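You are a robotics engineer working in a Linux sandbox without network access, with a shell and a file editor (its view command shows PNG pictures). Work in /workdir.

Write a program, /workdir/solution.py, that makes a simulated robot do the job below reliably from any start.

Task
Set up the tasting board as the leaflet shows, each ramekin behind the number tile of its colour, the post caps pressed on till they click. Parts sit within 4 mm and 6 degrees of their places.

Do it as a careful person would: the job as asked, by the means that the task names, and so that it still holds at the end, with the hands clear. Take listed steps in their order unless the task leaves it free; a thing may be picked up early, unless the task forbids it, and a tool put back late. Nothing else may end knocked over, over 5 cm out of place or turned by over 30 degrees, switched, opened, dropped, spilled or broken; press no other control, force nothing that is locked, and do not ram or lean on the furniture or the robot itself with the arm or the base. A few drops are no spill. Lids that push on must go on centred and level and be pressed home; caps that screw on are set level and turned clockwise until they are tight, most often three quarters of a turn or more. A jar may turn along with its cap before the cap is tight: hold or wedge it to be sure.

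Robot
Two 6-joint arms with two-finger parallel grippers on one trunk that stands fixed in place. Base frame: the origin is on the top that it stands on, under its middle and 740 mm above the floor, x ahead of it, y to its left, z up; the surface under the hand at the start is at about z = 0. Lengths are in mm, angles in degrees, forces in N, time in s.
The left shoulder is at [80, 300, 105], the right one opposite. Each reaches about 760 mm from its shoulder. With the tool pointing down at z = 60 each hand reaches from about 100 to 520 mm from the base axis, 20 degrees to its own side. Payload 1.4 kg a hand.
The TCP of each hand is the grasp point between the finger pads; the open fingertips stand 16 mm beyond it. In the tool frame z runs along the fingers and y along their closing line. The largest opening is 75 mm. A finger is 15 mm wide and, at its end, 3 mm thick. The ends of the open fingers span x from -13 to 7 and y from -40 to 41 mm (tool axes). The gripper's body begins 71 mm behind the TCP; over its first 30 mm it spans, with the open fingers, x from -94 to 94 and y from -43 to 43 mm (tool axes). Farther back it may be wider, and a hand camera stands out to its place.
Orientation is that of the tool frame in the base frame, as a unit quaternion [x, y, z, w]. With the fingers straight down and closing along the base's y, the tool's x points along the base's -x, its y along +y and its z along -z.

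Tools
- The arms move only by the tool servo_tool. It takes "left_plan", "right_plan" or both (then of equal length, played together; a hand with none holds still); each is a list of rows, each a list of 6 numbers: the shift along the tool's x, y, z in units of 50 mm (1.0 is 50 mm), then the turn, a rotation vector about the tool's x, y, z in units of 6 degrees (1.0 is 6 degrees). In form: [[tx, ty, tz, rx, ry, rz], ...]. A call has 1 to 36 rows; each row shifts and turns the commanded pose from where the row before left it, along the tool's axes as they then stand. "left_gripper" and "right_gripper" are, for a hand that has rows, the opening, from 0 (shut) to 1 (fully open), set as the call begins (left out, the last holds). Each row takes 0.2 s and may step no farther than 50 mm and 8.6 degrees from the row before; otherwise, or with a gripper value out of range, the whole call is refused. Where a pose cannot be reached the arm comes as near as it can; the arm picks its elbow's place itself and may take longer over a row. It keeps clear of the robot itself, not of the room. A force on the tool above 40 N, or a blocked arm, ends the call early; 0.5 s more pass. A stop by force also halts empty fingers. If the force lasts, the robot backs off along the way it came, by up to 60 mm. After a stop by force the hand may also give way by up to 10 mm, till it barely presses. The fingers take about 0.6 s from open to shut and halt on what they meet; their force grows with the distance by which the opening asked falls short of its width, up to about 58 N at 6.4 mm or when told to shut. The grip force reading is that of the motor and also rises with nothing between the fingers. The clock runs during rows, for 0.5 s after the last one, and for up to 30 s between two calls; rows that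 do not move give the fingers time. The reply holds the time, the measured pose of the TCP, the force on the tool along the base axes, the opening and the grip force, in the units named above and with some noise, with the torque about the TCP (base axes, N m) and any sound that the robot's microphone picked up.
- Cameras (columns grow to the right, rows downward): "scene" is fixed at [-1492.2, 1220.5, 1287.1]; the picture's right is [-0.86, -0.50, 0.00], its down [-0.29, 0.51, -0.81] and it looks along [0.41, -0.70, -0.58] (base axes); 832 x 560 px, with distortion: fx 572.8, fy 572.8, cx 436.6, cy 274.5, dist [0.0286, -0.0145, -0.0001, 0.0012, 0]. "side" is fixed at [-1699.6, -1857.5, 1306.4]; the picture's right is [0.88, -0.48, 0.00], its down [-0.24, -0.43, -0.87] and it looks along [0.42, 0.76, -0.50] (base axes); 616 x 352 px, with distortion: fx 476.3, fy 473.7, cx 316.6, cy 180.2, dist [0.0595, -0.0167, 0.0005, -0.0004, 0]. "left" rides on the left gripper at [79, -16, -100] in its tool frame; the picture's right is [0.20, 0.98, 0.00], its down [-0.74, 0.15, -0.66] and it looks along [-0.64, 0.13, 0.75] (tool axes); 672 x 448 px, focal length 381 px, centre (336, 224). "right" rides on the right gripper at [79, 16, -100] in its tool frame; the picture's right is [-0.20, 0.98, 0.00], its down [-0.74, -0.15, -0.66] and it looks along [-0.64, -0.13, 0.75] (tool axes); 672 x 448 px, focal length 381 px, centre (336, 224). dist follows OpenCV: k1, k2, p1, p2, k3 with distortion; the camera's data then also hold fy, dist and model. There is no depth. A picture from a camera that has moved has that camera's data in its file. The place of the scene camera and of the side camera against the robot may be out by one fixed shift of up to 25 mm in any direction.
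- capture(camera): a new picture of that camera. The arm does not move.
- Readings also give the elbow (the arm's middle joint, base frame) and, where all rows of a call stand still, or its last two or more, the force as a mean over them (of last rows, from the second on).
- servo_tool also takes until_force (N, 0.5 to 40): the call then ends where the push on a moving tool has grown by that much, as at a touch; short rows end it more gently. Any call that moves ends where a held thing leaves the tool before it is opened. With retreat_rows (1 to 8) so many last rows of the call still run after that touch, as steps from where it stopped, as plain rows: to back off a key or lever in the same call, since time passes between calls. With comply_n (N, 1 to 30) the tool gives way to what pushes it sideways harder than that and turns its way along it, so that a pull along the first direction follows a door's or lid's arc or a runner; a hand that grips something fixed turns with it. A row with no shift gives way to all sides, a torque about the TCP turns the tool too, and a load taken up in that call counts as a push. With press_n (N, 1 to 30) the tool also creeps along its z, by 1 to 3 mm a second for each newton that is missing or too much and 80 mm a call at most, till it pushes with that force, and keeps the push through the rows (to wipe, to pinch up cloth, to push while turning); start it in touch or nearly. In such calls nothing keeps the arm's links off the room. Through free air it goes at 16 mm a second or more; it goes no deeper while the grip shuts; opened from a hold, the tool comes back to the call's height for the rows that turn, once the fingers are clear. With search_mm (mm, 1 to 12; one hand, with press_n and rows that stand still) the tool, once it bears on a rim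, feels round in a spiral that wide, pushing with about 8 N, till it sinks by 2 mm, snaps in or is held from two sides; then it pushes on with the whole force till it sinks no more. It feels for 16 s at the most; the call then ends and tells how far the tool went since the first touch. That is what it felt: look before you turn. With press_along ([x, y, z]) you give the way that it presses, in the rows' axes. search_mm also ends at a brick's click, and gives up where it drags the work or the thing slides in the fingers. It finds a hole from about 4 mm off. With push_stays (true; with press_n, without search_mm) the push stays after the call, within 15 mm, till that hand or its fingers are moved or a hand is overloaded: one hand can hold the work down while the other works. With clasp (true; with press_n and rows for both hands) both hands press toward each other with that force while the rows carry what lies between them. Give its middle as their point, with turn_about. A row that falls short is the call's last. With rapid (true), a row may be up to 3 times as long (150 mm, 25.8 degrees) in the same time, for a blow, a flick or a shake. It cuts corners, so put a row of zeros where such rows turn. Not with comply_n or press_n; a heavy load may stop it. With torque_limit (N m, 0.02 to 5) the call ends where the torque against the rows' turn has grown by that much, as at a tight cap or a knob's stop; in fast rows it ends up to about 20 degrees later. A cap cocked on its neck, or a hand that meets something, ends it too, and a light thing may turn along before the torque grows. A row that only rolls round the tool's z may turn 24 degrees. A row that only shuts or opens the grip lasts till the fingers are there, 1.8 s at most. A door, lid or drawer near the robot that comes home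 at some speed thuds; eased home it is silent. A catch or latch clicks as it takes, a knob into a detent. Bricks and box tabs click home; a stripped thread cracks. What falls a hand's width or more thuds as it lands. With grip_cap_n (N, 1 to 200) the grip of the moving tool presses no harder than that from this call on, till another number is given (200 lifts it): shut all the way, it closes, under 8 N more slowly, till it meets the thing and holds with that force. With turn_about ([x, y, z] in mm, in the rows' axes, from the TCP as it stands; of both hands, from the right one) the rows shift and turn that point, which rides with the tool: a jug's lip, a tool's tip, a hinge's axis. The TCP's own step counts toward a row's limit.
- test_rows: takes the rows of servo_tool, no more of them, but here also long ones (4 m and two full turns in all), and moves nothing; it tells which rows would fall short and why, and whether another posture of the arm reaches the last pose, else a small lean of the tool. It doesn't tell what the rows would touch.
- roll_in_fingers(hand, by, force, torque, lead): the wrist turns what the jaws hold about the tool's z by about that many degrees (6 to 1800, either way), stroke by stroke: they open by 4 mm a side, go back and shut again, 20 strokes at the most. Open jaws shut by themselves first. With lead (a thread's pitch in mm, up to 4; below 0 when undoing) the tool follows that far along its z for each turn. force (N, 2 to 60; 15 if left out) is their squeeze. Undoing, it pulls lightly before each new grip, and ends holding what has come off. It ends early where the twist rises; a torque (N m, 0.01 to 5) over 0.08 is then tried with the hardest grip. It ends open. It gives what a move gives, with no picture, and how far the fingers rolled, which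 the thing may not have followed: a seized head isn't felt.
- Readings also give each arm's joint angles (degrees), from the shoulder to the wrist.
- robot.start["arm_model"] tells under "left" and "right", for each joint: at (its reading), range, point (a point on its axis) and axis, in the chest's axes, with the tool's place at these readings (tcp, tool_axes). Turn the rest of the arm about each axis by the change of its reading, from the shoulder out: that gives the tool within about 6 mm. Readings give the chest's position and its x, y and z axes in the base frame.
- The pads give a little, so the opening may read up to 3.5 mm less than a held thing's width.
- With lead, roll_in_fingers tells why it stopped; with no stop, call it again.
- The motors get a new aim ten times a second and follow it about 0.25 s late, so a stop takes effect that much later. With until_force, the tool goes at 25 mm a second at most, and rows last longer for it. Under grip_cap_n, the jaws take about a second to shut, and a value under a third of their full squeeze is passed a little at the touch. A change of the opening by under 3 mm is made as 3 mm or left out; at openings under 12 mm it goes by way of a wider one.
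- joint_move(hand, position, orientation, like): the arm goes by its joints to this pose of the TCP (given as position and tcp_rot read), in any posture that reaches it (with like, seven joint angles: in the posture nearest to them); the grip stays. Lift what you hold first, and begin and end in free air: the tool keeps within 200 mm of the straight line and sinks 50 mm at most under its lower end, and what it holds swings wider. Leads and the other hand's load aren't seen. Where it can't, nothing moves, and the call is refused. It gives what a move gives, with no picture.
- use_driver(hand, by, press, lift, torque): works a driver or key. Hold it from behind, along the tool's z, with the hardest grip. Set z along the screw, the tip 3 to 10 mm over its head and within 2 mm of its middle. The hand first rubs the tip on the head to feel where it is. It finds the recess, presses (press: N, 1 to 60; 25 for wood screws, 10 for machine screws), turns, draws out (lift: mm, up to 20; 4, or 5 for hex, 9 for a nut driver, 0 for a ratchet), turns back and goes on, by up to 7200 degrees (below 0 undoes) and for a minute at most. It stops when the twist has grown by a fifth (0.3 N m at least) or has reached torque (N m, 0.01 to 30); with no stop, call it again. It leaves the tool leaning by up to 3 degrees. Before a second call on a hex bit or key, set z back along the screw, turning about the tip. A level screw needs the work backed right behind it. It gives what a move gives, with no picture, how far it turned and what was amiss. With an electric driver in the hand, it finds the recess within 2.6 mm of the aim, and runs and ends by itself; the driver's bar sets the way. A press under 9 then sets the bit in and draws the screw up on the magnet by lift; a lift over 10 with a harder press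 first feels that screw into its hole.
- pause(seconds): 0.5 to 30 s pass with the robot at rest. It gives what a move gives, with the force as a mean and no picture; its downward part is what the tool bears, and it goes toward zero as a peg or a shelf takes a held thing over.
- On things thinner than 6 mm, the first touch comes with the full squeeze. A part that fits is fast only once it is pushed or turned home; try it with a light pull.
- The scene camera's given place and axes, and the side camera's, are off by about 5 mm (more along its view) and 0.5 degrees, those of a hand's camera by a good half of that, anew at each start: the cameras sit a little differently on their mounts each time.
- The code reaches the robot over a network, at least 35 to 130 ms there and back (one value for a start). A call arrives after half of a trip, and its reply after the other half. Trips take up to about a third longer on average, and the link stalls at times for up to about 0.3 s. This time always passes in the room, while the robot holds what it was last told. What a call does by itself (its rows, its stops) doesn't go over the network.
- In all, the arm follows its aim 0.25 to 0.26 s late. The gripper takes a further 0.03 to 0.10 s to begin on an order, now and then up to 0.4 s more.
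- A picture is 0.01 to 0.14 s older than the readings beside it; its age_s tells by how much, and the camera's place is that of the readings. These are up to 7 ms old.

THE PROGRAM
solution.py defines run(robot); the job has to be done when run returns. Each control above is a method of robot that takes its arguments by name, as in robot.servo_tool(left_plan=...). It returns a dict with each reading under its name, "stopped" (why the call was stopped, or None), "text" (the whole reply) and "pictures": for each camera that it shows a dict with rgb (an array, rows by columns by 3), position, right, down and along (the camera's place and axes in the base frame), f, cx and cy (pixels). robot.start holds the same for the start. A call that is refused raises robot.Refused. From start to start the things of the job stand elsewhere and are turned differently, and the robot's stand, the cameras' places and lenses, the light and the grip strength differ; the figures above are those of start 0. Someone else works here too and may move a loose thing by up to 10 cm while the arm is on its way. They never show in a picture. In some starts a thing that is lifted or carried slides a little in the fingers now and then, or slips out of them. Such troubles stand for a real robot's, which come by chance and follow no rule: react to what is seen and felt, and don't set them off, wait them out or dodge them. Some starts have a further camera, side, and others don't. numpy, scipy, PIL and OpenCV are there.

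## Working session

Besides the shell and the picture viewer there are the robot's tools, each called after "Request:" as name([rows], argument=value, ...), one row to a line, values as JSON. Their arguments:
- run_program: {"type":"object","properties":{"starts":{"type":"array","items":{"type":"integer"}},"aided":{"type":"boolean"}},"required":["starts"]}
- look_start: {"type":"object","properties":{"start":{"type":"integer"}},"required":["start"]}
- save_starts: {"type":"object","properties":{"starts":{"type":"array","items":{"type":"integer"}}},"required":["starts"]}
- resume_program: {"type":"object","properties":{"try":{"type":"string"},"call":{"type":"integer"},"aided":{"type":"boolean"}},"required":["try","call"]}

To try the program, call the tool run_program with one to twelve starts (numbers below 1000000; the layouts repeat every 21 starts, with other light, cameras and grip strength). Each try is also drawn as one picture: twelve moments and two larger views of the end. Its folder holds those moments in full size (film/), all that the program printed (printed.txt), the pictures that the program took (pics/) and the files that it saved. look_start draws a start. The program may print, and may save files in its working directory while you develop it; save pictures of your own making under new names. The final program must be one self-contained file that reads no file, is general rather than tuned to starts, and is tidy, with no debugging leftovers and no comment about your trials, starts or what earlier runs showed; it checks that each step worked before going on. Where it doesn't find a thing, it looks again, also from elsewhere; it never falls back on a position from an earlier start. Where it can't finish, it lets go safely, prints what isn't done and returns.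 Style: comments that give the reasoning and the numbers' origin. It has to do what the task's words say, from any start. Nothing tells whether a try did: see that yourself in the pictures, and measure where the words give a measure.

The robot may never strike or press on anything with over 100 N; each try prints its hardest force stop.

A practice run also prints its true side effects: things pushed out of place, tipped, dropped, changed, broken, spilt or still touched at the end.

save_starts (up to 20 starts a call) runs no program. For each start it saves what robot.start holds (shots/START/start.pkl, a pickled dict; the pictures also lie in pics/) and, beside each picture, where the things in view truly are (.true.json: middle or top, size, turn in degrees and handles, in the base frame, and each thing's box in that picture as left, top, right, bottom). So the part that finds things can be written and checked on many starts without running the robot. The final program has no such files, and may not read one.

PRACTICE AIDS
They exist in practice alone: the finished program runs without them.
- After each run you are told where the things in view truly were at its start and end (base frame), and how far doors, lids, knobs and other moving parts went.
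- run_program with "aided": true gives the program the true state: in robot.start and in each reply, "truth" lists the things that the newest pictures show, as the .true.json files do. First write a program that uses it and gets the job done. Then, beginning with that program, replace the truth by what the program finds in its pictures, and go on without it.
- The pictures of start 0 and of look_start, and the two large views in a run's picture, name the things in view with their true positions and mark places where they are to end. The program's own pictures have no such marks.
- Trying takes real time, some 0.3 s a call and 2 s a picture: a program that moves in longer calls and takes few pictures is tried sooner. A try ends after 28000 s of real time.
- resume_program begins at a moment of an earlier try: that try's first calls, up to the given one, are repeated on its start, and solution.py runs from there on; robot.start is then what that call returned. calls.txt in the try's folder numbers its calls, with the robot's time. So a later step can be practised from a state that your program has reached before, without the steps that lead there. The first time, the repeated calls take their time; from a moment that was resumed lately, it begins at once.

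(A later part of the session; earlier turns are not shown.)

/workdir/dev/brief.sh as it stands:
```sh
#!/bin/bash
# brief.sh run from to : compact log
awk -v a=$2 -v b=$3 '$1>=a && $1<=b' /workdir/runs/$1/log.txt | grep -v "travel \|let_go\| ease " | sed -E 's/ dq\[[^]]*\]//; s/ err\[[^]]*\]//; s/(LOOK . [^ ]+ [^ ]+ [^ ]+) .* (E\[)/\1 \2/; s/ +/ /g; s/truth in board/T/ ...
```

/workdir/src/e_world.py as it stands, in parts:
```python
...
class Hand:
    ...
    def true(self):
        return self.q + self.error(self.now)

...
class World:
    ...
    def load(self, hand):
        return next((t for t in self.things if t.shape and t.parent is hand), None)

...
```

```bash
cd /workdir; cat src/c_shapes.py; cat src/b_arm.py
```

```text
from a_geom import *
from functools import cached_property
from scipy.spatial import ConvexHull


# ---------------------------------------------------------------- shapes

def along(a, b, step):
    """Points from a to b, about step apart, and the vector from each to the next."""
    n = max(1, int(round(np.linalg.norm(b - a) / step)))
    return a + (b - a) * (np.arange(n)[:, None] + 0.5) / n, np.tile((b - a) / n, (n, 1))


def ring(radius, n):
    angle = (np.arange(n) + 0.5) * 2 * np.pi / n
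    return radius * np.stack([np.cos(angle), np.sin(angle), 0 * angle], -1)


def oblong(x, y):
    return np.array([[-x, -y, 0], [x, -y, 0], [x, y, 0], [-x, y, 0]]) / 2


class Piece:
    """A convex solid. A smooth one shows only its outline, any other shows its edges."""

    def __init__(self, corners, smooth=False):
        self.corners, self.smooth = np.array(corners, float), smooth
        self.centre = (self.corners.min(0) + self.corners.max(0)) / 2
        self.radius = np.linalg.norm(self.corners - self.centre, axis=1).max()
        self.edges = []  # start, end and the normals of the two faces that meet there
        if smooth:
            normals = np.vstack([ring(1, 12) @ turn(2, 15 * DEG), [[0, 0, 1], [0, 0, -1]]])
        else:
            hull = ConvexHull(self.corners)
            faces = hull.equations[:, :3]
            normals = np.unique(faces.round(4) + 0.0, axis=0)
            for i, others in enumerate(hull.neighbors):
                for k, j in enumerate(others):
                    if i < j and faces[i] @ faces[j] < 0.97:
                        self.edges.append((*self.corners[np.delete(hull.simplices[i], k)], faces[i], faces[j]))
        self.planes = np.column_stack([normals, -(self.corners @ normals.T).max(0)])

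    def skin(self, step):
        """Points all over the surface, about step apart."""
        low, high = self.corners.min(0), self.corners.max(0)
        axes = [np.linspace(a, b, int(np.ceil((b - a) / step)) + 1) for a, b in zip(low, high)]
        points = np.stack(np.meshgrid(*axes), -1).reshape(-1, 3)
        points = points[np.abs((points @ self.planes[:, :3].T + self.planes[:, 3]).max(1)) < 0.6 * step]
        for _ in range(4):
            gap = points @ self.planes[:, :3].T + self.planes[:, 3]
            points = points - self.planes[gap.argmax(1), :3] * gap.max(1)[:, None]
        points = np.vstack([along(a, b, step)[0] for a, b, _, _ in self.edges] + [points])
        points = points[np.unique(np.round(points / (0.7 * step)), axis=0, return_index=True)[1]]
        return points if self.smooth else np.vstack([self.corners, points])


def box(x, y, z):
    """A block between the given bounds; a single number stands for a centred length."""
    x, y, z = [(-s / 2, s / 2) if np.isscalar(s) else s for s in (x, y, z)]
    return Piece([[a, b, c] for a in x for b in y for c in z])


def lathe(profile):
    """The solid that a profile of (radius, height) sweeps about z."""
    return Piece(np.vstack([ring(r, 48) + [0, 0, z] for r, z in profile]), smooth=True)


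def rim(loop, at, wall=0, frame=np.eye(4)):
    """The edges of a loop that lies level in that frame. With wall 1 or -1 they only count where
    the wall below them, facing out or in, is seen as well."""
    loop, up = apply(frame, loop + at), frame[:3, 2]
    return [(a, b, up, wall * unit(np.cross(b - a, up)) if wall else up)
            for a, b in zip(loop, np.roll(loop, -1, 0))]


class Solids:
    """Placed shapes, for asking what they hide and how near things come to them."""

    def __init__(self, placed):
        centres, radii, planes = [], [], []
        for _, shape, T in placed:
            back = inv(T)
            for piece in shape.pieces:
                centres.append(apply(T, piece.centre))
                radii.append(piece.radius)
                planes.append(np.resize(piece.planes @ back, (14, 4)))
        self.centres, self.radii = np.reshape(centres, (-1, 3)), np.array(radii)
        self.planes = np.reshape(planes, (-1, 14, 4))

    def bar(self, solids, grow=0):
        """Adds solids, given by their planes, that are in the way but hide nothing."""
        for planes in solids:
            self.planes = np.vstack([self.planes, [np.resize(planes, (14, 4)) - [0, 0, 0, grow]]])

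    def hide(self, eye, points, grow, skip=None):
        """Which points lie behind a solid that is grown by that many mm."""
        hidden = np.zeros(len(points), bool)
        if not len(points):
            return hidden
        rays = points - eye
        to = self.centres - eye
        share = (to @ rays.T / (rays * rays).sum(1)).clip(0, 1)
        near = ((to * to).sum(1)[:, None] - 2 * share * (to @ rays.T) + share ** 2 * (rays * rays).sum(1)
                < (self.radii[:, None] + abs(grow) + 1) ** 2)
        if skip is not None:
            near &= ~skip
        for k in np.flatnonzero(near.any(1)):
            planes, which = self.planes[k], near[k] & ~hidden
            start, rate = planes[:, :3] @ eye + planes[:, 3] - grow, rays[which] @ planes[:, :3].T
            cut = -start / np.where(np.abs(rate) < 1e-9, 1e-9, rate)
            enter = np.where(rate <= -1e-9, cut, 0).max(1).clip(0, None)
            hidden[which] = enter < np.where(rate > -1e-9, cut, 1).min(1).clip(None, 1)
        return hidden

    def gap(self, points):
        """How far each point is at least from each solid (solids x points); negative inside."""
        return (self.planes[..., :3] @ points.T + self.planes[..., 3:]).max(1)

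    def gaps(self, shape, T, reach):
        """For each pose of a shape, how far it stays from all the solids, up to reach."""
        least = np.full(len(T), float(reach))
        near = self.gap(T[:, :3, :3] @ shape.centre + T[:, :3, 3]) < shape.radius + reach
        solid, which = np.nonzero(near)
        patches, middles, sizes = shape.skin
        for first in range(0, len(solid), 4000):
            batch = slice(first, first + 4000)
            planes = self.planes[solid[batch]] @ T[which[batch]]
            pair, patch = np.nonzero((planes @ middles.T).max(1) < sizes + reach)
            np.minimum.at(least, which[batch][pair], (planes[pair] @ patches[patch]).max(1).min(1))
        return least


class Shape:
    """Convex pieces, and rims (of holes, say) that lie on the first of them."""

    def __init__(self, pieces, rims=(), step=6):
        self.pieces, self.rims, self.step = pieces, rims, step
        self.corners = np.vstack([p.corners for p in pieces])
        self.centre = (self.corners.min(0) + self.corners.max(0)) / 2
        self.radius = np.linalg.norm(self.corners - self.centre, axis=1).max()
        lines = [([e], i, True) for i, p in enumerate(pieces) for e in p.edges] + [(r, 0, False) for r in rims]
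        rows = [np.zeros((0, 15))]
        for number, (edges, piece, border) in enumerate(lines):
            for a, b, one, other in edges:
                points, steps = along(a, b, 1.0)
                rows.append(np.hstack([points, steps, np.tile([*one, *other, number, piece, border], (len(points), 1))]))
        self.marks, self.lines = np.vstack(rows), len(lines)
        self.solid, self.glimpses = Solids([(None, self, np.eye(4))]), {}

    @cached_property
    def surface(self):
        return np.vstack([p.skin(self.step) for p in self.pieces])

    @cached_property
    def skin(self):
        """Points of the surface in patches of 16 neighbours, with each patch's middle and radius."""
        todo, patches = [self.surface], []
        while todo:
            points = todo.pop()
            if len(points) > 16:
                points = points[np.argsort(points[:, np.ptp(points, axis=0).argmax()])]
                todo += np.split(points, [16 * ((len(points) + 31) // 32)])
            else:
                patches.append(np.resize(np.column_stack([points, np.ones(len(points))]), (16, 4)))
        middles = (np.min(patches, 1) + np.max(patches, 1)) / 2
        return np.swapaxes(patches, 1, 2), middles, np.linalg.norm(patches - middles[:, None], axis=2).max(1)

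    def outline(self, eye, f, px):
        """What an eye at that place sees of the shape, about px pixels apart: points, directions
        and the line that each belongs to."""
        m = self.marks
        ray = unit(eye - m[:, :3])
        one, other = (ray * m[:, 6:9]).sum(1), (ray * m[:, 9:12]).sum(1)
        crease, border = np.minimum(one, other) > 0.1, (one * other < 0) & (m[:, 14] > 0)
        rows = [m[crease | border][:, [0, 1, 2, 3, 4, 5, 12, 13]]]
        for i, piece in enumerate(self.pieces):
            if piece.smooth:
                ahead = unit(piece.centre - eye)
                side = unit(np.cross(ahead, [0.01, 0.02, 1]))
                seen = (piece.corners - eye) @ np.array([side, np.cross(ahead, side), ahead]).T
                hull = cv2.convexHull((1000 * seen[:, :2] / seen[:, 2:]).astype(np.float32), returnPoints=False)[:, 0]
                loop = piece.corners[np.append(hull, hull[0])]
                run = np.append(0, np.linalg.norm(np.diff(loop, axis=0), axis=1).cumsum())
                stops = np.linspace(0, run[-1], int(run[-1] / 0.7) + 2)
                loop = np.column_stack([np.interp(stops, run, c) for c in loop.T])
                steps = np.diff(loop, axis=0)
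                quarter = np.round(np.arctan2(steps @ side, steps @ np.cross(ahead, side)) / (np.pi / 2)) % 4
                rows.append(np.column_stack([loop[:-1] + steps / 2, steps, self.lines + 4 * i + quarter,
                                             np.full(len(steps), i)]))
        m = np.vstack(rows)
        ray = m[:, :3] - eye
        length = np.linalg.norm(np.cross(m[:, 3:6], ray), axis=1) / (ray * ray).sum(1) * f
        m = m[np.diff(np.floor(length.cumsum() / px), prepend=0) > 0]
        m = m[~self.solid.hide(eye, m[:, :3], 0.2, m[:, 7] == np.arange(len(self.pieces))[:, None])]
        return m[:, :3], unit(m[:, 3:6]), m[:, 6].astype(int)

    def glimpse(self, eyes, count):
        """That many outline points and directions for each eye, cached by the way it looks."""
        keys, which = np.unique(np.round(unit(eyes - self.centre) * 4) @ [1, 9, 81], return_inverse=True)
        for k, key in enumerate(keys):
            if (key, count) not in self.glimpses:
                eye = self.centre + 400 * unit(eyes[which == k] - self.centre).mean(0)
                points, directions, lines = self.outline(eye, 380, 2)
                run = np.cumsum(np.bincount(lines)[lines] ** -0.5)  # short lines tell the most
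                chosen = np.searchsorted(run, (np.arange(count) + 0.5) / count * run[-1])
                self.glimpses[key, count] = np.hstack([points, directions])[chosen].astype(np.float32)
        return np.array([self.glimpses[key, count] for key in keys])[which]


# All sizes are in mm and were measured by fitting edges in calibrated pictures. Each thing's origin
# lies in the middle of its foot; x is its length (to the robot's right on the board), z is up.
BOARD_TOP = 24
COLUMNS = (-114, -38, 38, 114)  # of recesses, slots and spoon holes
POST_X, RAIL_Y, RECESS_Y, SLOT_Y = 156, 52, -6, -56
BOWL = pose([0, -1.85, 114.5], turn(0, 90 * DEG))  # a spoon's bowl is half an ellipsoid, hollow towards -y
OVAL = ring(1, 48) * [12, 16.85, 0]
SHEET = pose(R=turn(0, 62 * DEG))  # the leaflet is an A3 sheet that leans back, with a dark panel low on the right
SHAPES = {
    "board": Shape([box(348, 140, (0, BOARD_TOP))],
                   [rim(ring(27.75, 48), (x, RECESS_Y, BOARD_TOP), -1) for x in COLUMNS]
                   + [rim(oblong(41, 7), (x, SLOT_Y, BOARD_TOP)) for x in COLUMNS]
                   + [rim(ring(4.6, 24), (x, RAIL_Y, BOARD_TOP)) for x in COLUMNS]
                   + [rim(oblong(14.6, 14.6), (x, RAIL_Y, BOARD_TOP)) for x in (-POST_X, POST_X)]),
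    "rail": Shape([box(344, 24, (0.2, 11.8))],
                  [rim(ring(4.9, 24), (x, 0, 11.8)) for x in COLUMNS]
                  + [rim(ring(5.5, 24), (x, 0, 11.8)) for x in (-POST_X, POST_X)]),
    "post": Shape([box(19.7, 19.7, (14, 62.9)), box(13.8, 13.8, (0, 14.5)), lathe([(5, 62), (5, 84.6), (3.9, 85.8)])]),
    "cap": Shape([lathe([(10, 0), (10.3, 0.7), (10.3, 13), (9, 15.4), (5.5, 17.1), (0.1, 17.8)])]),
    "ramekin": Shape([lathe([(26.3, 32.4), (27.15, 33.2), (26.1, 34.1)]), lathe([(24.8, 0), (26.45, 1.5), (26.45, 32.8)])],
                     [rim(ring(24.95, 48), (0, 0, 34.2))]),
    "spoon": Shape([Piece(apply(BOWL, np.vstack([OVAL * np.cos(a) - [0, 0, 5.45 * np.sin(a)] for a in np.linspace(0, 1.5, 7)])), True),
                    lathe([(4, 0), (4, 100.6)])], [rim(OVAL, (0, 0, 0), 1, BOWL)]),
    "tile": Shape([box(39.4, 5.5, (0, 35.9))]),
    "post stand": Shape([box(115.7, 35.8, (0, 19.8))]),
    "spoon stand": Shape([box(224.3, 40, (0, 32))], [rim(ring(4.6, 24), (x, 0, 32)) for x in (-90, -30, 30, 90)]),
    "tile stand": Shape([box(270.5, 29.8, (0, 13.6))]),
    "leaflet": Shape([Piece(apply(SHEET, box(420, (0, 297), (-0.6, 0)).corners))],
                     [[edge] for edge in rim(oblong(171, 66.5), (101, 45.5, 0), 0, SHEET)]),
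}
# Where the parts sit in their stands.
SEATS = {"post": [flat(x, 0, 6) for x in (-36, 36)],
         "spoon": [flat(x, 0, 5, np.pi / 2) for x in (-90, -30, 30, 90)],
         "tile": [flat(x, 0, 5) for x in (-108, -36, 36, 108)]}
STEM = Shape([lathe([(4, 0), (4, 42)])])  # as much of a spoon as looks the same however it is spun or leans


def finger(side):
    """One finger in the tool frame with its pad at y = 0: a thin tip and a wedge behind it."""
    tip, knee, root = ([(x, side * y, z) for x in (5.8, 0.92 * z - 20.2) for y in (0.47 - 0.048 * z, outer)]
                       for z, outer in ((15.6, 2.8), (-11.3, 7.55), (-52, 24.7)))
    return Shape([Piece(tip + knee), Piece(knee + root)])


FINGERS = {side: finger(side) for side in (-1, 1)}
SLIDES = {side: Shape([box((-76, 6), (3 * side, 25 * side), (-62, -52)),
                       box((-80, 6), (-35 * side, 25 * side), (-72, -62))], step=12) for side in (-1, 1)}
PALM = Shape([box((-94, 7), 90, (-80, -70)), box((-94, 24), 90, (-101, -80)), box((-76, -12), 64, (-195, -101)),
              box((-12, 80), 40, (-132, -110))], step=14)  # the last piece stands for the camera's stalk
CAMERA = Shape([box(28, 28, (-26, 3))], step=10)  # in the camera's own frame
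LINKS = [Shape([box(x, 80, (-40, z))], step=30) for x, z in ((80, 300), ((-85, 40), 285), ((-82, 40), 112))]
TRUNK = Shape([lathe([(55, 0), (55, 45)]), lathe([(22, 45), (22, 700)])])
FOOT = Shape([box(104, 104, (0, 25)), lathe([(48, 25), (48, 130)])])
from a_geom import *


# ---------------------------------------------------------------- driving a soft arm

class Arm:
    """Drives one arm in joint space through servo_tool's rows and makes up for joint friction.

    A joint only follows once its command leads it by a certain angle. After every free move a small
    Kalman filter learns that lead for either direction, and how far the robot's command has crept
    from the aim that is kept here. At rest the command goes back to the middle between the two
    leads, so that the joint neither moves nor pushes."""

    STIFFNESS = np.array([80, 80, 80, 10, 10, 10.0])  # N m per radian, from force against sag
    # How much the middle of the two leads and half their distance vary from place to place, and the
    # latter from arm to arm; from the scatter of the joints' readings after free moves.
    STRAY = np.outer([0.1, 0.07, 0.08], [1, 1.8, 2.3, 2.1, 1.3, 1.3]) * DEG

    def __init__(self, robot, hand, hear):
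        self.robot, self.hand, self.hear = robot, hand, hear
        self.chain = Chain(robot.start, hand)
        self.learnt, self.P = np.zeros((3, 6)), np.diag(np.append(self.STRAY, np.zeros(6)) ** 2)
        self.read(robot.start)
        self.aim, self.stopped, self.tense = self.q.copy(), None, False

    def read(self, reply):
        R = Rotation.from_quat(reply[self.hand + "_tcp_rot"]).as_matrix()
        self.q = self.chain.fit(pose(reply[self.hand + "_position"], R), reply[self.hand + "_joint angles"])
        self.width = reply[self.hand + "_gripper_width"]
        if reply.get("stopped"):  # a stop puts both arms' commands on their tools
            self.aim = self.q.copy()
            self.creep(3)

    def creep(self, mm):
        """Allows that the command has got so much farther from the aim, and a degree for each 12 mm."""
        A = adjoint(self.chain.fk(self.q)) * np.repeat([mm, mm * DEG / 12], 3)
        self.P[18:, 18:] += A @ A.T

    def forget(self, step):
        """What was learnt of one place counts the less, the farther the joints go from it."""
        keep = np.append(np.exp(-step / np.radians([[5], [20]]) - step.max() / (50 * DEG)), np.ones(12))
        self.learnt *= keep[:18].reshape(3, 6)
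        self.P = self.P * np.outer(keep, keep) + np.diag(np.append(self.STRAY, np.zeros(6)) ** 2 * (1 - keep ** 2))

    def learn(self, ways, short):
        """Takes in by how much the joints that went those ways have fallen short."""
        to_joints, moved = np.linalg.inv(self.chain.screws(self.q)), ways != 0
        H = np.hstack([np.eye(6), np.diag(ways), np.diag(ways), to_joints])[moved]
        gain = self.P @ H.T @ np.linalg.inv(H @ self.P @ H.T + np.diag(self.STRAY[1, moved] ** 2))
        change = gain @ short[moved]
        self.P -= gain @ H @ self.P
        self.learnt += change[:18].reshape(3, 6)
        self.aim = self.aim - to_joints @ change[18:]

    def lead(self, q, way):
        """How far the command must lead each joint to move it down (-1) or up (+1), or to hold
        it (0). The shoulder's friction grows with its load."""
        friction = np.array([0.44, 0.34 + 0.15 * abs(self.chain.weight(q)[1]), 1.05, 1.3, 1.0, 0.95]) * DEG
        return self.learnt[0] + way * (friction + self.learnt[1:].sum(0))

    def send(self, aims, **more):
        """Plays commanded joint angles, one row each."""
        for batch in np.array_split(aims, 1 + (len(aims) - 1) // 36):
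            T = self.chain.fk(np.vstack([self.aim, batch]))
            rows = offset(T[:-1], T[1:]) / np.repeat([50, 6 * DEG], 3)
            reply = self.robot.servo_tool(**{self.hand + "_plan": rows.tolist()}, **more)
            self.aim, self.stopped = batch[-1], reply["stopped"]
            self.hear(reply)
            self.creep(0.25)
            if not self.stopped and "out of reach" in reply["text"]:  # a row that falls short shifts all later ones
                self.aim, self.stopped = self.q + self.lead(self.q, 0), "out of reach"
                self.creep(8)
            if self.stopped:
                break

    def rows(self, aims, mm):
        """Splits the way through the commanded joint angles into rows of at most mm and 7 degrees."""
        out, last = [], self.aim
        for aim in np.clip(aims, self.chain.limits[:, 0] + DEG, self.chain.limits[:, 1] - DEG):
            T = self.chain.fk(np.linspace(last, aim, 7))
            shift, swing = 6 * np.linalg.norm(offset(T[:-1], T[1:]).reshape(6, 2, 3), axis=2).max(0)
            size = max(shift / mm, swing / (7 * DEG), np.abs(aim - last).max() / (min(7, mm / 4) * DEG))
            out += list(np.linspace(last, aim, int(size) + 2)[1:])
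            last = aim
        return np.array(out)

    def follow(self, path, mm=32, free=True):
        """Moves the joint readings through path. A move that may end in touch with something
        is not free: it teaches nothing about friction, and its push stays."""
        aims, at, ways, since = [], self.q.copy(), np.zeros(6), self.q.copy()
        self.forget(np.abs(path[-1] - self.q))
        for q in path:
            way = np.where(np.abs(q - at) > 0.01 * DEG, np.sign(q - at), ways)
            since = np.where(way != ways, at, since)
            if not aims:  # take up most of the slack first, so that all joints set off together
                aims.append(self.aim + 0.8 * (at + self.lead(at, way) - self.aim) * np.abs(way))
            aims.append(np.where(way, q + self.lead(q, way), self.aim))
            at, ways = q, way
        self.send(self.rows(aims + [aims[-1]] * 2 + [np.where(ways, at + self.lead(at, 0), self.aim)] * free, mm))
        self.tense = not free
        if free and not self.stopped:
            self.learn(ways, at - self.q)

    def ease(self, down=0.0):
        """Takes the push out of the joints, but for that share of the friction in shoulder and elbow."""
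        if self.tense:
            self.tense = False
            self.send(self.rows([self.q + self.lead(self.q, np.array([0, down, down, 0, 0, 0]))], 10))

    def push(self, point, newtons):
        """Leans on what lies under that point of the hand, with a force straight down."""
        give = self.chain.jacobian(self.q, point)[2] * -newtons / 1000 / self.STIFFNESS
        aim = self.q + give + self.lead(self.q, np.sign(give) * [0, 1, 1, 0, 0, 0])
        self.tense = True
        self.send(self.rows([aim] * 3, 4))

    def grip(self, mm, force=200):
        """Sets the opening, and waits the second that the fingers may take."""
        self.send(np.tile(self.aim, (5, 1)), grip_cap_n=force,
                  **{self.hand + "_gripper": float(np.clip(mm / 75, 0, 1))})
```

```bash
cd /workdir; for r in runs/026_*; do echo "== $r"; grep -n -B40 "no way is found" $r/log.txt | grep -E "TRUE|   at \[" | cut -d- -f2- | cut -c1-170 | uniq | tail -8; done 2>&1 | head -90
```

```text
== runs/026_start42
287     at [563.8  224.66  10.  ] axis [-0.3  -0.96  0.  ]
524       TRUE spoon [399.67 -66.27  70.  ] yaw 123.0 tilt 0 est [362.74 174.41  58.08] 82.3 axis [ 0.99 -0.13  0.05]
524       at [ 671.99 -299.82   58.29] axis [ 0.01 -1.    0.05]
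530     TRUE spoon [399.67 -66.27  70.  ] yaw 123.0 tilt 0 est [362.77 174.09  57.66] 81.9 axis [ 0.99 -0.13  0.05]
== runs/026_start43
337     at [ 555.75 -239.18   40.98] axis [ 0.49  0.29 -0.82]
453     TRUE spoon [-36.3   98.61   4.  ] yaw 108.0 tilt 90 est [ 53.62 130.91   4.81] -86.6 axis [-1.   -0.06  0.01]
453     at [ 550.85 -126.54    4.87] axis [0.14 0.99 0.01]
459     TRUE spoon [-36.3   98.61   4.  ] yaw 108.0 tilt 90 est [ 54.28 131.54   4.03] -86.8 axis [-1.   -0.05  0.  ]
== runs/026_start45
613       TRUE spoon [214.28  45.91  17.  ] yaw -60.0 tilt 103 est [216.18  44.74  18.67] 119.2 axis [ 0.81  0.54 -0.21]
613       at [ 475.25 -124.11   18.63] axis [ 0.39 -0.9  -0.2 ]
617     TRUE spoon [214.28  45.91  17.  ] yaw -60.0 tilt 103 est [215.37  45.51  16.48] -60.3 axis [ 0.81  0.54 -0.23]
== runs/026_start46
677     TRUE spoon [114.39  55.46  89.  ] yaw 62.0 tilt 11 est [190.79 127.49  57.99] -19.1 axis [ 0.01 -0.5  -0.87]
677     at [545.07 -33.98  57.91] axis [-0.5   0.05 -0.87]
684     TRUE spoon [114.39  55.46  89.  ] yaw 62.0 tilt 11 est [192.7  126.42  59.33] 46.2 axis [ 0.01 -0.51 -0.86]
== runs/026_start47
409       TRUE spoon [114.43  52.06  81.  ] yaw -1.0 tilt 0 est [ 26.55 180.58  59.84] 17.0 axis [ 0.22 -0.85  0.48]
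409       at [592.92 -13.61  60.16] axis [-0.86 -0.18  0.48]
415     TRUE spoon [114.43  52.06  81.  ] yaw -1.0 tilt 0 est [ 28.68 183.81  58.93] 25.6 axis [ 0.27 -0.84  0.48]
434     TRUE spoon [215.08  42.31   4.  ] yaw -24.0 tilt 90 est [214.18  42.21   3.13] -23.0 axis [-0.39 -0.92 -0.01]
434     at [ 442.57 -196.29    3.16] axis [-0.9   0.44 -0.01]
438     TRUE spoon [215.08  42.31   4.  ] yaw -24.0 tilt 90 est [215.32  42.54   2.89] -23.2 axis [-0.39 -0.92 -0.  ]
793     TRUE tile [  46.9  -149.75   20.  ] yaw 259.0 tilt 90 est [  47.33 -149.71   20.03] -69.5 axis [-0.98  0.2   0.01]
793     at [259.23 -19.76  20.01] axis [0.25 0.97 0.01]
== runs/026_start48
316     TRUE cap [134.42  57.27  95.  ] yaw -68.0 tilt 0 est [133.23  56.37 122.74] 62.8 axis [ 0.01 -0.02  1.  ]
316     at [ 460.27 -162.24  122.66] axis [-0.02 -0.    1.  ]
326     at [ 520.6  -202.93   41.77] axis [-0.09 -0.12  0.99]
== runs/026_start50
266     at [353.02  29.33  33.18] axis [0. 0. 1.]
== runs/026_start51
476       TRUE spoon [-158.99 -141.87    4.  ] yaw 67.0 tilt 90 est [-194.84  131.76   77.65] -0.1 axis [-0.01 -0.5  -0.86]
476       at [528.81 275.9   77.71] axis [-0.49 -0.1  -0.87]
482     TRUE spoon [-158.99 -141.87    4.  ] yaw 67.0 tilt 90 est [-193.19  132.96   77.08] 16.3 axis [ 0.01 -0.48 -0.88]
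== runs/026_start53
678     TRUE spoon [37.91 53.28 81.  ] yaw 2.0 tilt 0 est [ 73.36 168.95  59.87] 170.2 axis [ 0.15  0.82 -0.55]
678     at [610.55  12.72  60.03] axis [ 0.84  0.03 -0.55]
684     TRUE spoon [37.91 53.28 81.  ] yaw 2.0 tilt 0 est [ 73.38 168.96  59.87] 170.2 axis [ 0.15  0.82 -0.55]
== runs/026_start56
188     TRUE post [179.36  78.24  19.  ] yaw 167.0 tilt 73 est [179.06  79.22  18.91] -102.9 axis [-0.93  0.21  0.3 ]
188     at [ 563.08 -114.01   19.1 ] axis [-0.04  0.95  0.29]
== runs/026_start59
466     at [564.43 -97.12  42.86] axis [-0.34 -0.31  0.89]
== runs/026_start62
471     TRUE spoon [128.75  92.24   4.  ] yaw -91.0 tilt 90 est [140.1  88.7  19. ] 88.2 axis [ 1.   -0.03  0.05]
471     at [ 519.48 -169.01   19.23] axis [ 0.04 -1.    0.05]
477     TRUE spoon [128.75  92.24   4.  ] yaw -91.0 tilt 90 est [139.64  91.35  20.73] -93.6 axis [ 1.   -0.01  0.07]
630       TRUE spoon [134.08  96.88   8.  ] yaw -88.0 tilt 87 est [612.89 329.84  -0.15] -91.7 axis [-1.    0.03 -0.01]
630       at [ 786.77 -626.59    0.6 ] axis [-0.03  1.   -0.01]
634     TRUE spoon [134.08  96.88   8.  ] yaw -88.0 tilt 87 est [613.61 330.51  -0.33] -92.2 axis [-1.    0.04 -0.01]
```

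```bash
cd /workdir; ls runs/026_start62 runs/026_start62/film; bash dev/brief.sh 026_start62 450 478 170 | head -70
```

```text
runs/026_start62:
calls.txt
ck
film
film.png
log.txt
moves.pkl
ov
pics
printed.txt
rec.pkl
solution.py
src

runs/026_start62/film:
00_0s.png
01_51s.png
02_121s.png
03_198s.png
04_320s.png
05_498s.png
06_782s.png
07_966s.png
08_1200s.png
09_1479s.png
10_1822s.png
11_2226s.png
450 LOOK r rail:113/116 spoon:70/79 cap:49/60 spoon:39/49 post:32/33 board:34/35 post:8/15! ramekin3:49/63 ramekin2:40/47 cap:11/11 ramekin1:10/14! 
450 TRUE spoon [113.85 51.18 81. ] yaw -1.0 tilt 0 est [113.97 51.63 81.45] -1.5 axis [ 0. -0. 1.]
450 ==== PLAN spoon t=992 real=1826 wait=1685 pics=104
450 take right spoon grip(w24 p45)
451 r follow n5 F [0 1 0] 
452 LOOK r spoon:78/90 rail:60/65 spoon:36/41 cap:39/44 spoon:37/44 spoonS:25/28 post:23/26 spoon:20/21 
453 r follow n3 F [ 0 -1 -1] 
454 LOOK r spoon:85/98 rail:45/53 post:41/48 cap:47/49 spoonS:32/42 spoon:22/32 postS:17/26 board:12/15 spoon:15/16 
455 r follow n1 F [ 0 -1 0] 
456 r grip (0, 20) -> 23.0 F [ 1 -1 0] 
456 put right spoon at[38. 52. 16.]
457 r follow n3 F [ 0 0 -5] E[253.56 -92.01 25.06 | -0.15 0.06 -1.49]
458 make_room left
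459 l follow n3 F [0 0 0] E[253.18 -92.17 24.86 | -0.27 0.05 -1.41]
460 r follow n5 F [ 0 0 -1] E[12.11 17.17 134.26 | 6.53 3.32 -0.29]
461 r grip (28.0,) -> 28.1 F [ 2 1 -2] E[12.14 17.10 134.20 | 6.53 3.32 -0.29]
461 TROUBLE DEVDROP
461 MISHAP DEVDROP
462 r grip (0, 20) -> 0.0 F [1 1 0] 
463 r follow n2 F [-5 -3 -7] 
463 seek spoon
463 find spoon
464 l follow n1 F [ 3 -1 1] 
465 LOOK l rail:58/65 spoon:46/57 spoonS:50/54 postS:41/41 spoon:29/33 ramekin3:62/78 ramekin2:61/76 cap:23/23 ramekin1:50/63~ 
465 locate spoon 0.54
465 locate -> (0.0, array([687.42, 19.53, 21.37]))
466 r follow n1 F [1 2 0] 
467 LOOK r board:158/197 rail:75/82 spoon:67/73 postS:51/56 cap:46/46 post:27/41 ramekin3:87/104 cap:27/30 ramekin1:78/94 post:22/28 ramekin2:77/92 ramekin0:58/84 tileS:1
467 locate spoon 0.52
467 locate -> (np.float64(0.81), array([528.06, -89.94, 6.22]))
467 inspect spoon 2 2
468 r follow n3 F [1 0 0] 
469 LOOK r rail:82/91 cap:73/79 board:50/68 spoon:48/52 spoon:28/41~ spoon:43/55 cap:24/27 post:22/23 ramekin3:33/48 ramekin2:30/39 ramekin1:23/28 ramekin0:17/22 
470 l follow n3 F [ 4 -6 4] 
471 LOOK l rail:82/86 spoon:79/89 spoonS:79/82 postS:69/70 spoon:60/70 spoon:53/66 board:51/57 post:36/41 spoon:25/38 cap:25/25 ramekin3:65/88 ramekin2:45/64 ramekin1:27/
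471 inspect -> 0.68
471 find spoon
471 locate spoon 0.55
471 locate -> (np.float64(0.72), array([ 516.75, -103.49, 15.98]))
471 TRUE spoon [128.75 92.24 4. ] yaw -91.0 tilt 90 est [140.1 88.7 19. ] 88.2 axis [ 1. -0.03 0.05]
471 at [ 519.48 -169.01 19.23] axis [ 0.04 -1. 0.05]
471 gauge spoon
472 r follow n5 F [-1 0 -1] 
473 LOOK r postS:104/109 spoonS:93/105 board:58/69 rail:52/53 cap:32/36 spoon:15/32! post:20/22 ramekin3:74/75 spoon:14/17 spoon:14/16 
474 r follow n1 F [1 0 0] 
475 LOOK r spoonS:113/125 spoon:89/109 postS:76/83 board:29/53 spoon:32/50 rail:43/45 post:36/43 cap:28/38 spoon:14/17 tileS:13/14 spoon:7/9! 
476 r follow n3 F [-1 1 -2] 
477 LOOK r board:148/181 postS:95/114 post:60/69 rail:55/63 spoon:18/62! post:45/46 cap:23/24 spoon:18/22 cap:23/25 ramekin2:34/52 ramekin3:48/54~ ramekin1:29/35~ ramekin
477 TRUE spoon [128.75 92.24 4. ] yaw -91.0 tilt 90 est [139.64 91.35 20.73] -93.6 axis [ 1. -0.01 0.07]
477 ==== PLAN spoon t=1068 real=1906 wait=1749 pics=113
477 MISHAP no way is found to get every spoon to its place
477 ==== PLAN spoon t=1068 real=1906 wait=1749 pics=113
477 MISHAP no way is found to get every spoon to its place
477 ==== PLAN spoon t=1068 real=1906 wait=1749 pics=113
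477 MISHAP no way is found to get every spoon to its place
477 ==== PLAN spoon t=1068 real=1907 wait=1749 pics=113
477 MISHAP no way is found to get every spoon to its place
477 ==== PLAN spoon t=1068 real=1907 wait=1749 pics=113
477 MISHAP no way is found to get every spoon to its place
477 ==== PLAN spoon t=1068 real=1907 wait=1749 pics=113
477 MISHAP no way is found to get every spoon to its place
477 ==== PLAN spoon t=1068 real=1908 wait=1749 pics=113
477 MISHAP no way is found to get every spoon to its place
477 ==== PLAN spoon t=1068 real=1908 wait=1749 pics=113
477 MISHAP no way is found to get every spoon to its place
477 ==== PLAN spoon t=1068 real=1908 wait=1749 pics=113
477 MISHAP no way is found to get every spoon to its place
477 ==== PLAN spoon t=1068 real=1909 wait=1749 pics=113
477 MISHAP no way is found to get every spoon to its place
477 ==== PLAN spoon t=1068 real=1909 wait=1749 pics=113
```

```bash
cd /workdir; cat src/d_sight.py; python3 - <<'E'
import json,glob
f=sorted(glob.glob('/workdir/shots/0/pics/*.true.json'))
for x in f[:4]:
    d=json.load(open(x))
    for t in (d['things'] if isinstance(d,dict) else d):
        if 'leaf' in t['name']: print(x,t)
E
```

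```text
from c_shapes import *


# ---------------------------------------------------------------- seeing

class View:
    """A hand camera's picture, reduced to its sharp edges, sorted by their direction."""

    BINS = 12

    def __init__(self, picture, hand):
        self.hand, self.rgb = hand, np.asarray(picture["rgb"])
        self.f, self.middle = picture["f"], np.array([picture["cx"], picture["cy"]])
        axes = np.column_stack([picture[k] for k in ("right", "down", "along")])
        self.told = pose(picture["position"], Rotation.from_matrix(axes).as_matrix())
        image = np.log(self.rgb.astype(np.float32) + 30)  # contrast then counts alike in light and shade
        fine, angle = self.slope(image, 0.8)
        broad = self.slope(image, 2.5)[0]
        y, x = np.mgrid[:fine.shape[0], :fine.shape[1]].astype(np.float32)
        dx, dy = np.cos(angle), np.sin(angle)
        before, after = (cv2.remap(fine, x + s * dx, y + s * dy, cv2.INTER_LINEAR) for s in (-1, 1))
        # Wood grain and shadows are soft, so their slope hardly grows at the finer scale. The
        # picture's median slope stands for its noise.
        edge = (fine >= before) & (fine > after) & (fine > max(0.012, 2.5 * np.median(fine))) & (fine > 1.45 * broad)
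        edge[:2] = edge[-2:] = edge[:, :2] = edge[:, -2:] = False
        shift = 0.5 * (before - after)[edge] / (before + after - 2 * fine)[edge]
        self.points = np.column_stack([x[edge] + shift * dx[edge], y[edge] + shift * dy[edge]])
        self.angles, self.pixels = angle[edge], np.argwhere(edge)
        self.cache = {}

    @staticmethod
    def slope(image, blur):
        """Strength and direction of the steepest change of colour."""
        image = cv2.GaussianBlur(image, (0, 0), blur)
        gx, gy = (cv2.Sobel(image, cv2.CV_32F, *d, scale=1 / 8) for d in ((1, 0), (0, 1)))
        xx, yy, xy = (cv2.transform(g, np.full((1, 3), 1 / 3)) for g in (gx * gx, gy * gy, gx * gy))
        return np.sqrt((xx + yy + np.hypot(xx - yy, 2 * xy)) / 2), np.arctan2(2 * xy, xx - yy) / 2

    def maps(self):
        """For each direction and pixel: the distance to the nearest such edge, and which it is."""
        if "maps" not in self.cache:
            gaps, nearest = [], []
            for b in range(self.BINS):
                chosen = np.flatnonzero(np.abs(np.sin(self.angles - b * np.pi / self.BINS)) < 0.28)
                blank = np.ones(self.rgb.shape[:2], np.uint8)
                blank[tuple(self.pixels[chosen].T)] = 0
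                gap, label = cv2.distanceTransformWithLabels(blank, cv2.DIST_L2, 3, labelType=cv2.DIST_LABEL_PIXEL)
                gaps.append(np.minimum(gap * 4, 255).astype(np.uint8))
                nearest.append(np.append(0, chosen).astype(np.uint16)[label])
            self.cache["maps"] = np.array(gaps), np.array(nearest)
        return self.cache["maps"]

    def covered(self, placed):
        """Which pixels the placed shapes (in the camera's frame) cover."""
        mask = np.zeros(self.rgb.shape[:2], np.uint8)
        for _, shape, T in placed:
            for piece in shape.pieces:
                X = apply(T, piece.corners)
                if (X[:, 2] > 10).all():
                    cv2.fillConvexPoly(mask, cv2.convexHull(self.project(X).round().astype(np.int32)), 1)
        return mask > 0

    def evidence(self, shape, seeds, shifts, reach):
        """How much better than by chance the shape's outline meets edges within reach pixels, for
        each pose (in the camera's frame) and each shift of it. What is hidden counts as nothing."""
        if reach not in self.cache:
            near = (1 - self.maps()[0][:, ::2, ::2] / np.float32(4 * reach)).clip(0, None)
            gain = np.array([n - 0.8 * cv2.blur(n, (31, 31)) - 0.15 for n in near])
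            gain[:, cv2.dilate(self.covered(self.hands).astype(np.uint8), np.ones((9, 9)))[::2, ::2] > 0] = 0
            gain[:, [0, -1]] = gain[:, :, [0, -1]] = 0
            self.cache[reach] = (100 * gain).astype(np.int8)
        gain, score = self.cache[reach], np.zeros((len(seeds), len(shifts)))
        centres = seeds[:, :3, :3] @ shape.centre + seeds[:, :3, 3]
        seen = (centres[:, 2] > 70) & self.inside(self.project(centres), -150 * (shape.radius + 80) / centres[:, 2])
        for batch in np.array_split(np.flatnonzero(seen), 1 + seen.sum() * len(shifts) // 5000):
            if len(batch):
                T = seeds[batch].astype(np.float32)
                marks = shape.glimpse(inv(T)[:, :3, 3], 48 if len(shifts) > 1 else 120)
                X = T[:, :3, :3] @ marks[..., :3].transpose(0, 2, 1) + T[:, :3, 3:]
                D = T[:, :3, :3] @ marks[..., 3:].transpose(0, 2, 1)
                run = D[:, :2] * X[:, 2:] - X[:, :2] * D[:, 2:]
                bins = np.round(np.arctan2(run[:, 0], -run[:, 1]) / np.pi * self.BINS).astype(np.int32) % self.BINS
                x, y, z = (X[:, None, k] + shifts[:, k, None].astype(np.float32) for k in range(3))
                scale = np.float32(self.f / 2) / z.clip(20, None)
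                u, v = ((c * scale + np.float32(m / 2 + 0.5)).clip(0, n - 1).astype(np.int32)
                        for c, m, n in zip((x, y), self.middle, gain.shape[:0:-1]))
                score[batch] = gain.ravel()[(bins[:, None] * gain.shape[1] + v) * gain.shape[2] + u].mean(2)
        worth = 300 / np.maximum(centres[:, 2], 300)  # far views tell less
        return score * worth[:, None] / 100, worth * self.inside(self.project(centres)) * seen

    def project(self, points):
        return points[..., :2] / np.maximum(points[..., 2:], 1) * self.f + self.middle

    def inside(self, uv, margin=3):
        h, w = self.rgb.shape[:2]
        return (uv[..., 0] > margin) & (uv[..., 0] < w - margin) & (uv[..., 1] > margin) & (uv[..., 1] < h - margin)

    def cells(self, uv, bins):
        h, w = self.rgb.shape[:2]
        return (bins * h + (uv[..., 1] + 0.5).astype(int).clip(0, h - 1)) * w + (uv[..., 0] + 0.5).astype(int).clip(0, w - 1)

    def place(self, T, points, directions):
        """Pixels, normals and direction bins of a shape's marks, with T its pose in the camera."""
        X = apply(T, points)
        uv = self.project(X)
        normal = unit(self.project(X + 0.1 * directions @ T[:3, :3].T) - uv) @ np.array([[0, 1], [-1, 0]])
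        return uv, normal, np.round(np.arctan2(normal[:, 1], normal[:, 0]) / np.pi * self.BINS).astype(int) % self.BINS

    def motion(self, T, points):
        """How those pixels move with a small motion of the shape in its own frame (N x 2 x 6)."""
        X = apply(T, points)
        rows = (T[None, :2, :3] - (X[:, :2] / X[:, 2:])[:, :, None] * T[2, :3]) * (self.f / X[:, 2])[:, None, None]
        return np.concatenate([rows, np.cross(points[:, None], rows)], 2)


class Match:
    """Fits one shape to a view's edges. T is its expected pose in the camera, spread the
    covariance of that pose in its own frame, others what may hide it (in the camera's frame)."""

    def __init__(self, view, shape, T, spread, others):
        self.view, self.shape, self.expected, self.others = view, shape, T, others
        self.spread = spread + np.diag([1e-4] * 3 + [1e-9] * 3)
        self.trust = np.linalg.inv(self.spread)
        self.sample(T)
        self.T, self.share, self.found, self.sought, self.surprise = T, 0.0, 0, self.votes.sum(), 0.0

    def sample(self, T):
        eye = inv(T)[:3, 3]
        px = np.clip(self.view.f * self.shape.radius / np.linalg.norm(eye - self.shape.centre) / 18, 1.5, 4)
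        points, directions, lines = self.shape.outline(eye, self.view.f, px)
        X = apply(T, points)
        keep = (X[:, 2] > 20) & self.view.inside(self.view.project(X))
        keep[keep] = ~self.others.hide(np.zeros(3), X[keep], 0.9)
        self.points, self.directions, self.lines = points[keep], directions[keep], lines[keep]
        self.count = len(self.points)
        self.votes = np.minimum(1, 20 / np.bincount(self.lines)[self.lines])  # long lines fit too easily

    def guesses(self, rng):
        """Likely poses to start from: random ones are weeded and bred at ever finer scales."""
        few = slice(None, None, max(1, self.count // 150))
        points = self.points[few]
        uv, normal, bins = self.view.place(self.expected, points, self.directions[few])
        root = np.linalg.cholesky(self.spread)
        moves = self.view.motion(self.expected, points) @ root
        blur = np.sqrt((np.einsum("ni,nij->nj", normal, moves) ** 2).sum(1).mean())
        if blur < 0.7:
            return [self.expected], 2.5
        gaps, size = self.view.maps()[0].ravel(), 1.0
        tries = np.vstack([np.zeros(6), 1.2 * rng.standard_normal((int(np.clip(250 * blur, 500, 4000)), 6))])
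        while True:
            reach = max(2.0, 0.8 * blur * size)
            gap = gaps[self.view.cells(uv + (tries @ moves.reshape(-1, 6).T).reshape(len(tries), -1, 2), bins)]
            score = (1 - gap / (4 * reach)).clip(0, None) @ self.votes[few] / self.votes[few].sum() - 0.003 * (tries ** 2).sum(1)
            best = tries[np.argsort(-score)[:max(25, len(tries) // 25)]]
            if blur * size < 1.5:
                break
            size *= 0.55
            tries = np.vstack([best, np.repeat(best, 24, 0) + 0.7 * size * rng.standard_normal((24 * len(best), 6))])
        chosen = []
        for x in best:
            if len(chosen) < 3 and all(np.sqrt(((moves @ (x - y)) ** 2).sum(1).mean()) > 2 for y in chosen):
                chosen.append(x)
        return [self.expected @ twist(root @ x) for x in chosen], 3.0 + 0.15 * blur

    def settle(self, T, reach):
        """Gauss-Newton steps towards the nearest edges, with a shrinking reach in pixels."""
        for step in range(7):
            if step in (0, 3):
                self.sample(T)
            if self.count < 8:
                return None
            uv, normal, bins = self.view.place(T, self.points, self.directions)
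            to = self.view.points[self.view.maps()[1].ravel()[self.view.cells(uv, bins)]] - uv
            miss = (to * normal).sum(1)
            scale = max(1.3, reach * 0.75 ** step)
            weight = (1 - (miss / scale) ** 2).clip(0, None) ** 2 * (np.linalg.norm(to, axis=1) < scale + 1.5)
            hit = (np.abs(miss) < 1) & (weight > 0)
            # Each mark is good to 0.4 px, but a whole line may be drawn 0.25 px off.
            weight /= 0.4 ** 2 + 0.25 ** 2 * np.bincount(self.lines, weight)[self.lines]
            J = np.einsum("ni,nij->nj", normal, self.view.motion(T, self.points))
            A, b, x = J.T @ (J * weight[:, None]), J.T @ (weight * miss), offset(self.expected, T)
            if step < 6:
                T = T @ twist(np.linalg.solve(A + self.trust, b - self.trust @ x))
        return dict(T=T, information=A, pull=b, found=self.votes @ hit, sought=self.votes.sum(),
                    share=self.votes @ hit / self.votes.sum(), surprise=x @ self.trust @ x,
                    marks=(uv, hit, miss, self.lines, self.points))

    def run(self, rng):
        if self.count >= 8:
            starts, reach = self.guesses(rng)
            fits = [fit for fit in (self.settle(T, reach) for T in starts) if fit]
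            if fits:
                self.__dict__.update(max(fits, key=lambda fit: fit["share"] - 0.004 * fit["surprise"]))
        return self
```

View /workdir/runs/026_start62/ov/477.jpg

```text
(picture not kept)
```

View /workdir/runs/026_start62/film.png

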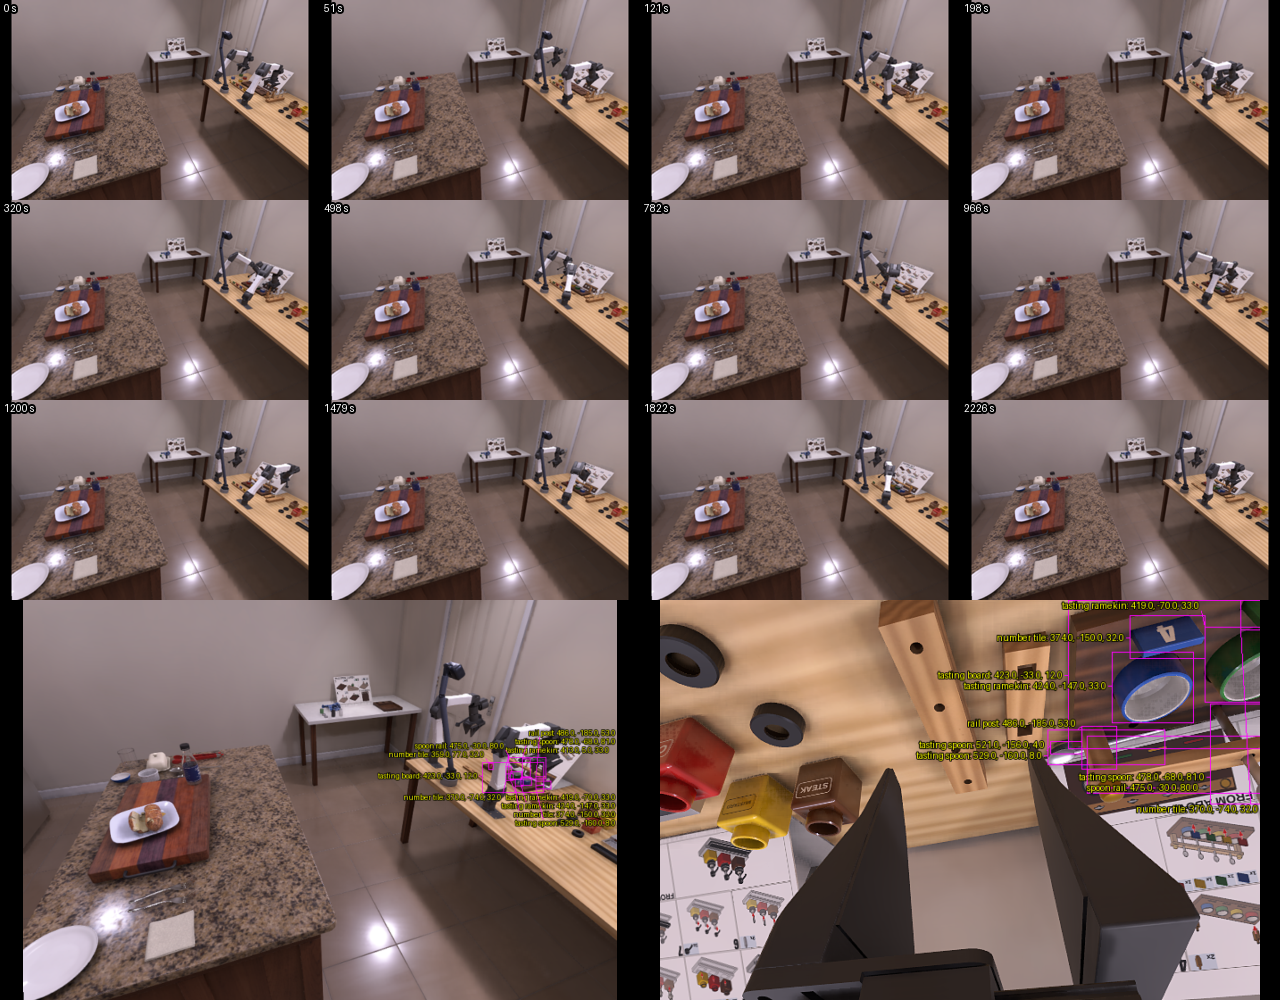

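```bash
cd /workdir; grep -l "held thing left" runs/*/log.txt; for r in 026_start46:725:743 026_start62:548:560; do IFS=: read a b c <<<$r; bash dev/brief.sh $a $b $c 150; echo; done
```

```text
runs/011_start7/log.txt
runs/012_start7/log.txt
runs/015_start0/log.txt
runs/015_start4/log.txt
runs/020_start1/log.txt
runs/020_start5/log.txt
runs/023_start33/log.txt
runs/023_start35/log.txt
runs/026_start46/log.txt
runs/026_start62/log.txt
725 LOOK l board:111/115 spoon:80/103 tile1:57/90 rail:78/88 cap:53/59 tileS:41/48 post:32/45 cap:24/44 postS:39/41 tile3:24/25 ramekin1:70/80 ramekin
725 TRUE spoon [-113.16 50.74 81. ] yaw 1.0 tilt 0 est [-113.12 52.04 81.56] 0.9 axis [0.01 0. 1. ]
725 ==== PLAN spoon t=1581 real=2771 wait=2498 pics=190
725 take left spoon grip(w24 p50)
725 make_room right
726 r follow n3 F [-1 1 -2] 
727 l follow n5 F [ 3 -6 3] 
728 LOOK l spoon:73/83 spoon:26/31 
729 l follow n3 F [ 1 -2 0] 
730 LOOK l spoon:73/95 spoonS:27/27 spoon:18/23 
731 l follow n1 F [ 3 -5 1] 
732 l follow n1 F [ 1 0 -2] 
733 l follow n1 F [ 0 -2 0] 
734 l grip (0, 20) -> 22.8 F [0 1 0] 
734 put left spoon at[38. 52. 16.]
735 l follow n3 F [-8 12 -6] E[316.00 -76.71 23.57 | -0.54 0.51 -30.69]
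737 l follow n3 F [-1 -3 1] E[37.61 5.14 90.72 | 1.83 -5.39 -3.13]
738 LOOK l spoon:22/78! E[37.61 5.14 90.72 | 1.83 -5.39 -3.13] sig[4.15 4.41 1.64]
738 T [ 86.96 56.65 175. ] yaw -9.0 est [ 69.39 55.22 172.05]
739 l follow n2 F [-1 -2 0] E[24.59 -0.40 83.98 | 1.00 -3.79 -3.25]
740 l follow n1 F [-3 -1 -2] E[11.52 -5.62 79.97 | 0.05 -2.47 0.29]
741 l follow n1 F [-4 -2 0] E[9.00 -4.46 80.34 | 0.27 -1.84 0.23]
742 TEXT stopped in row 5 (left hand): the held thing left the tool; the commanded pose is now the measured one ['stopped in row 5 (left hand): the he
742 l follow n1 F [-1 0 0] E[-25.67 2.33 84.36 | 1.76 3.73 3.84]
742 TROUBLE the left arm stopped: stopped in row 5 (left hand): the held thing left the tool; the commanded pose is now the measured one
742 MISHAP the left arm stopped: stopped in row 5 (left hand): the held thing left the tool; the commanded pose is now the measured one
743 l grip (0, 20) -> 0.7 F [0 0 0] 

548 LOOK r rail:105/118 spoon:64/73 junk:31/69! spoon:53/60 cap:78/79 post:45/48 board:44/47 post:32/41 spoon:12/32! cap:24/27 ramekin3:56/73 ramekin2
548 TRUE spoon [114.91 52.11 81. ] yaw -5.0 tilt 1 est [114.63 52.27 81.27] -5.9 axis [ 0.01 -0.01 1. ]
548 ==== PLAN spoon t=1235 real=2126 wait=1941 pics=133
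548 take right spoon grip(w24 p14)
549 r follow n3 F [-4 0 -3] 
550 r grip (39,) -> 38.9 F [-4 -2 -3] 
551 LOOK r rail:88/91 spoon:68/78 cap:52/60 spoon:45/47 spoonS:39/40 
552 r follow n1 F [-5 -1 -3] 
553 r follow n3 F [2 0 0] 
554 LOOK r spoon:81/93 rail:86/88 spoon:60/67 cap:54/60 spoonS:30/33 junk:13/32! post:22/22 board:7/11! 
555 r follow n1 F [-1 -1 -1] 
556 r grip (0, 20) -> 22.4 F [-4 0 0] 
556 put right spoon at[90. 0. 5.]
557 r follow n1 F [-10 -3 -4] E[181.83 -175.72 27.09 | -15.53 -1.05 8.69]
559 TEXT stopped in row 6 (right hand): the held thing left the tool; the commanded pose is now the measured one ['stopped in row 6 (right hand): the 
559 r follow n3 F [0 0 0] E[93.98 -209.50 94.03 | -25.80 1.93 1.54]
559 TROUBLE the right arm stopped: stopped in row 6 (right hand): the held thing left the tool; the commanded pose is now the measured one
559 MISHAP the right arm stopped: stopped in row 6 (right hand): the held thing left the tool; the commanded pose is now the measured one
560 r grip (0, 20) -> 0.0 F [1 1 0] 
```

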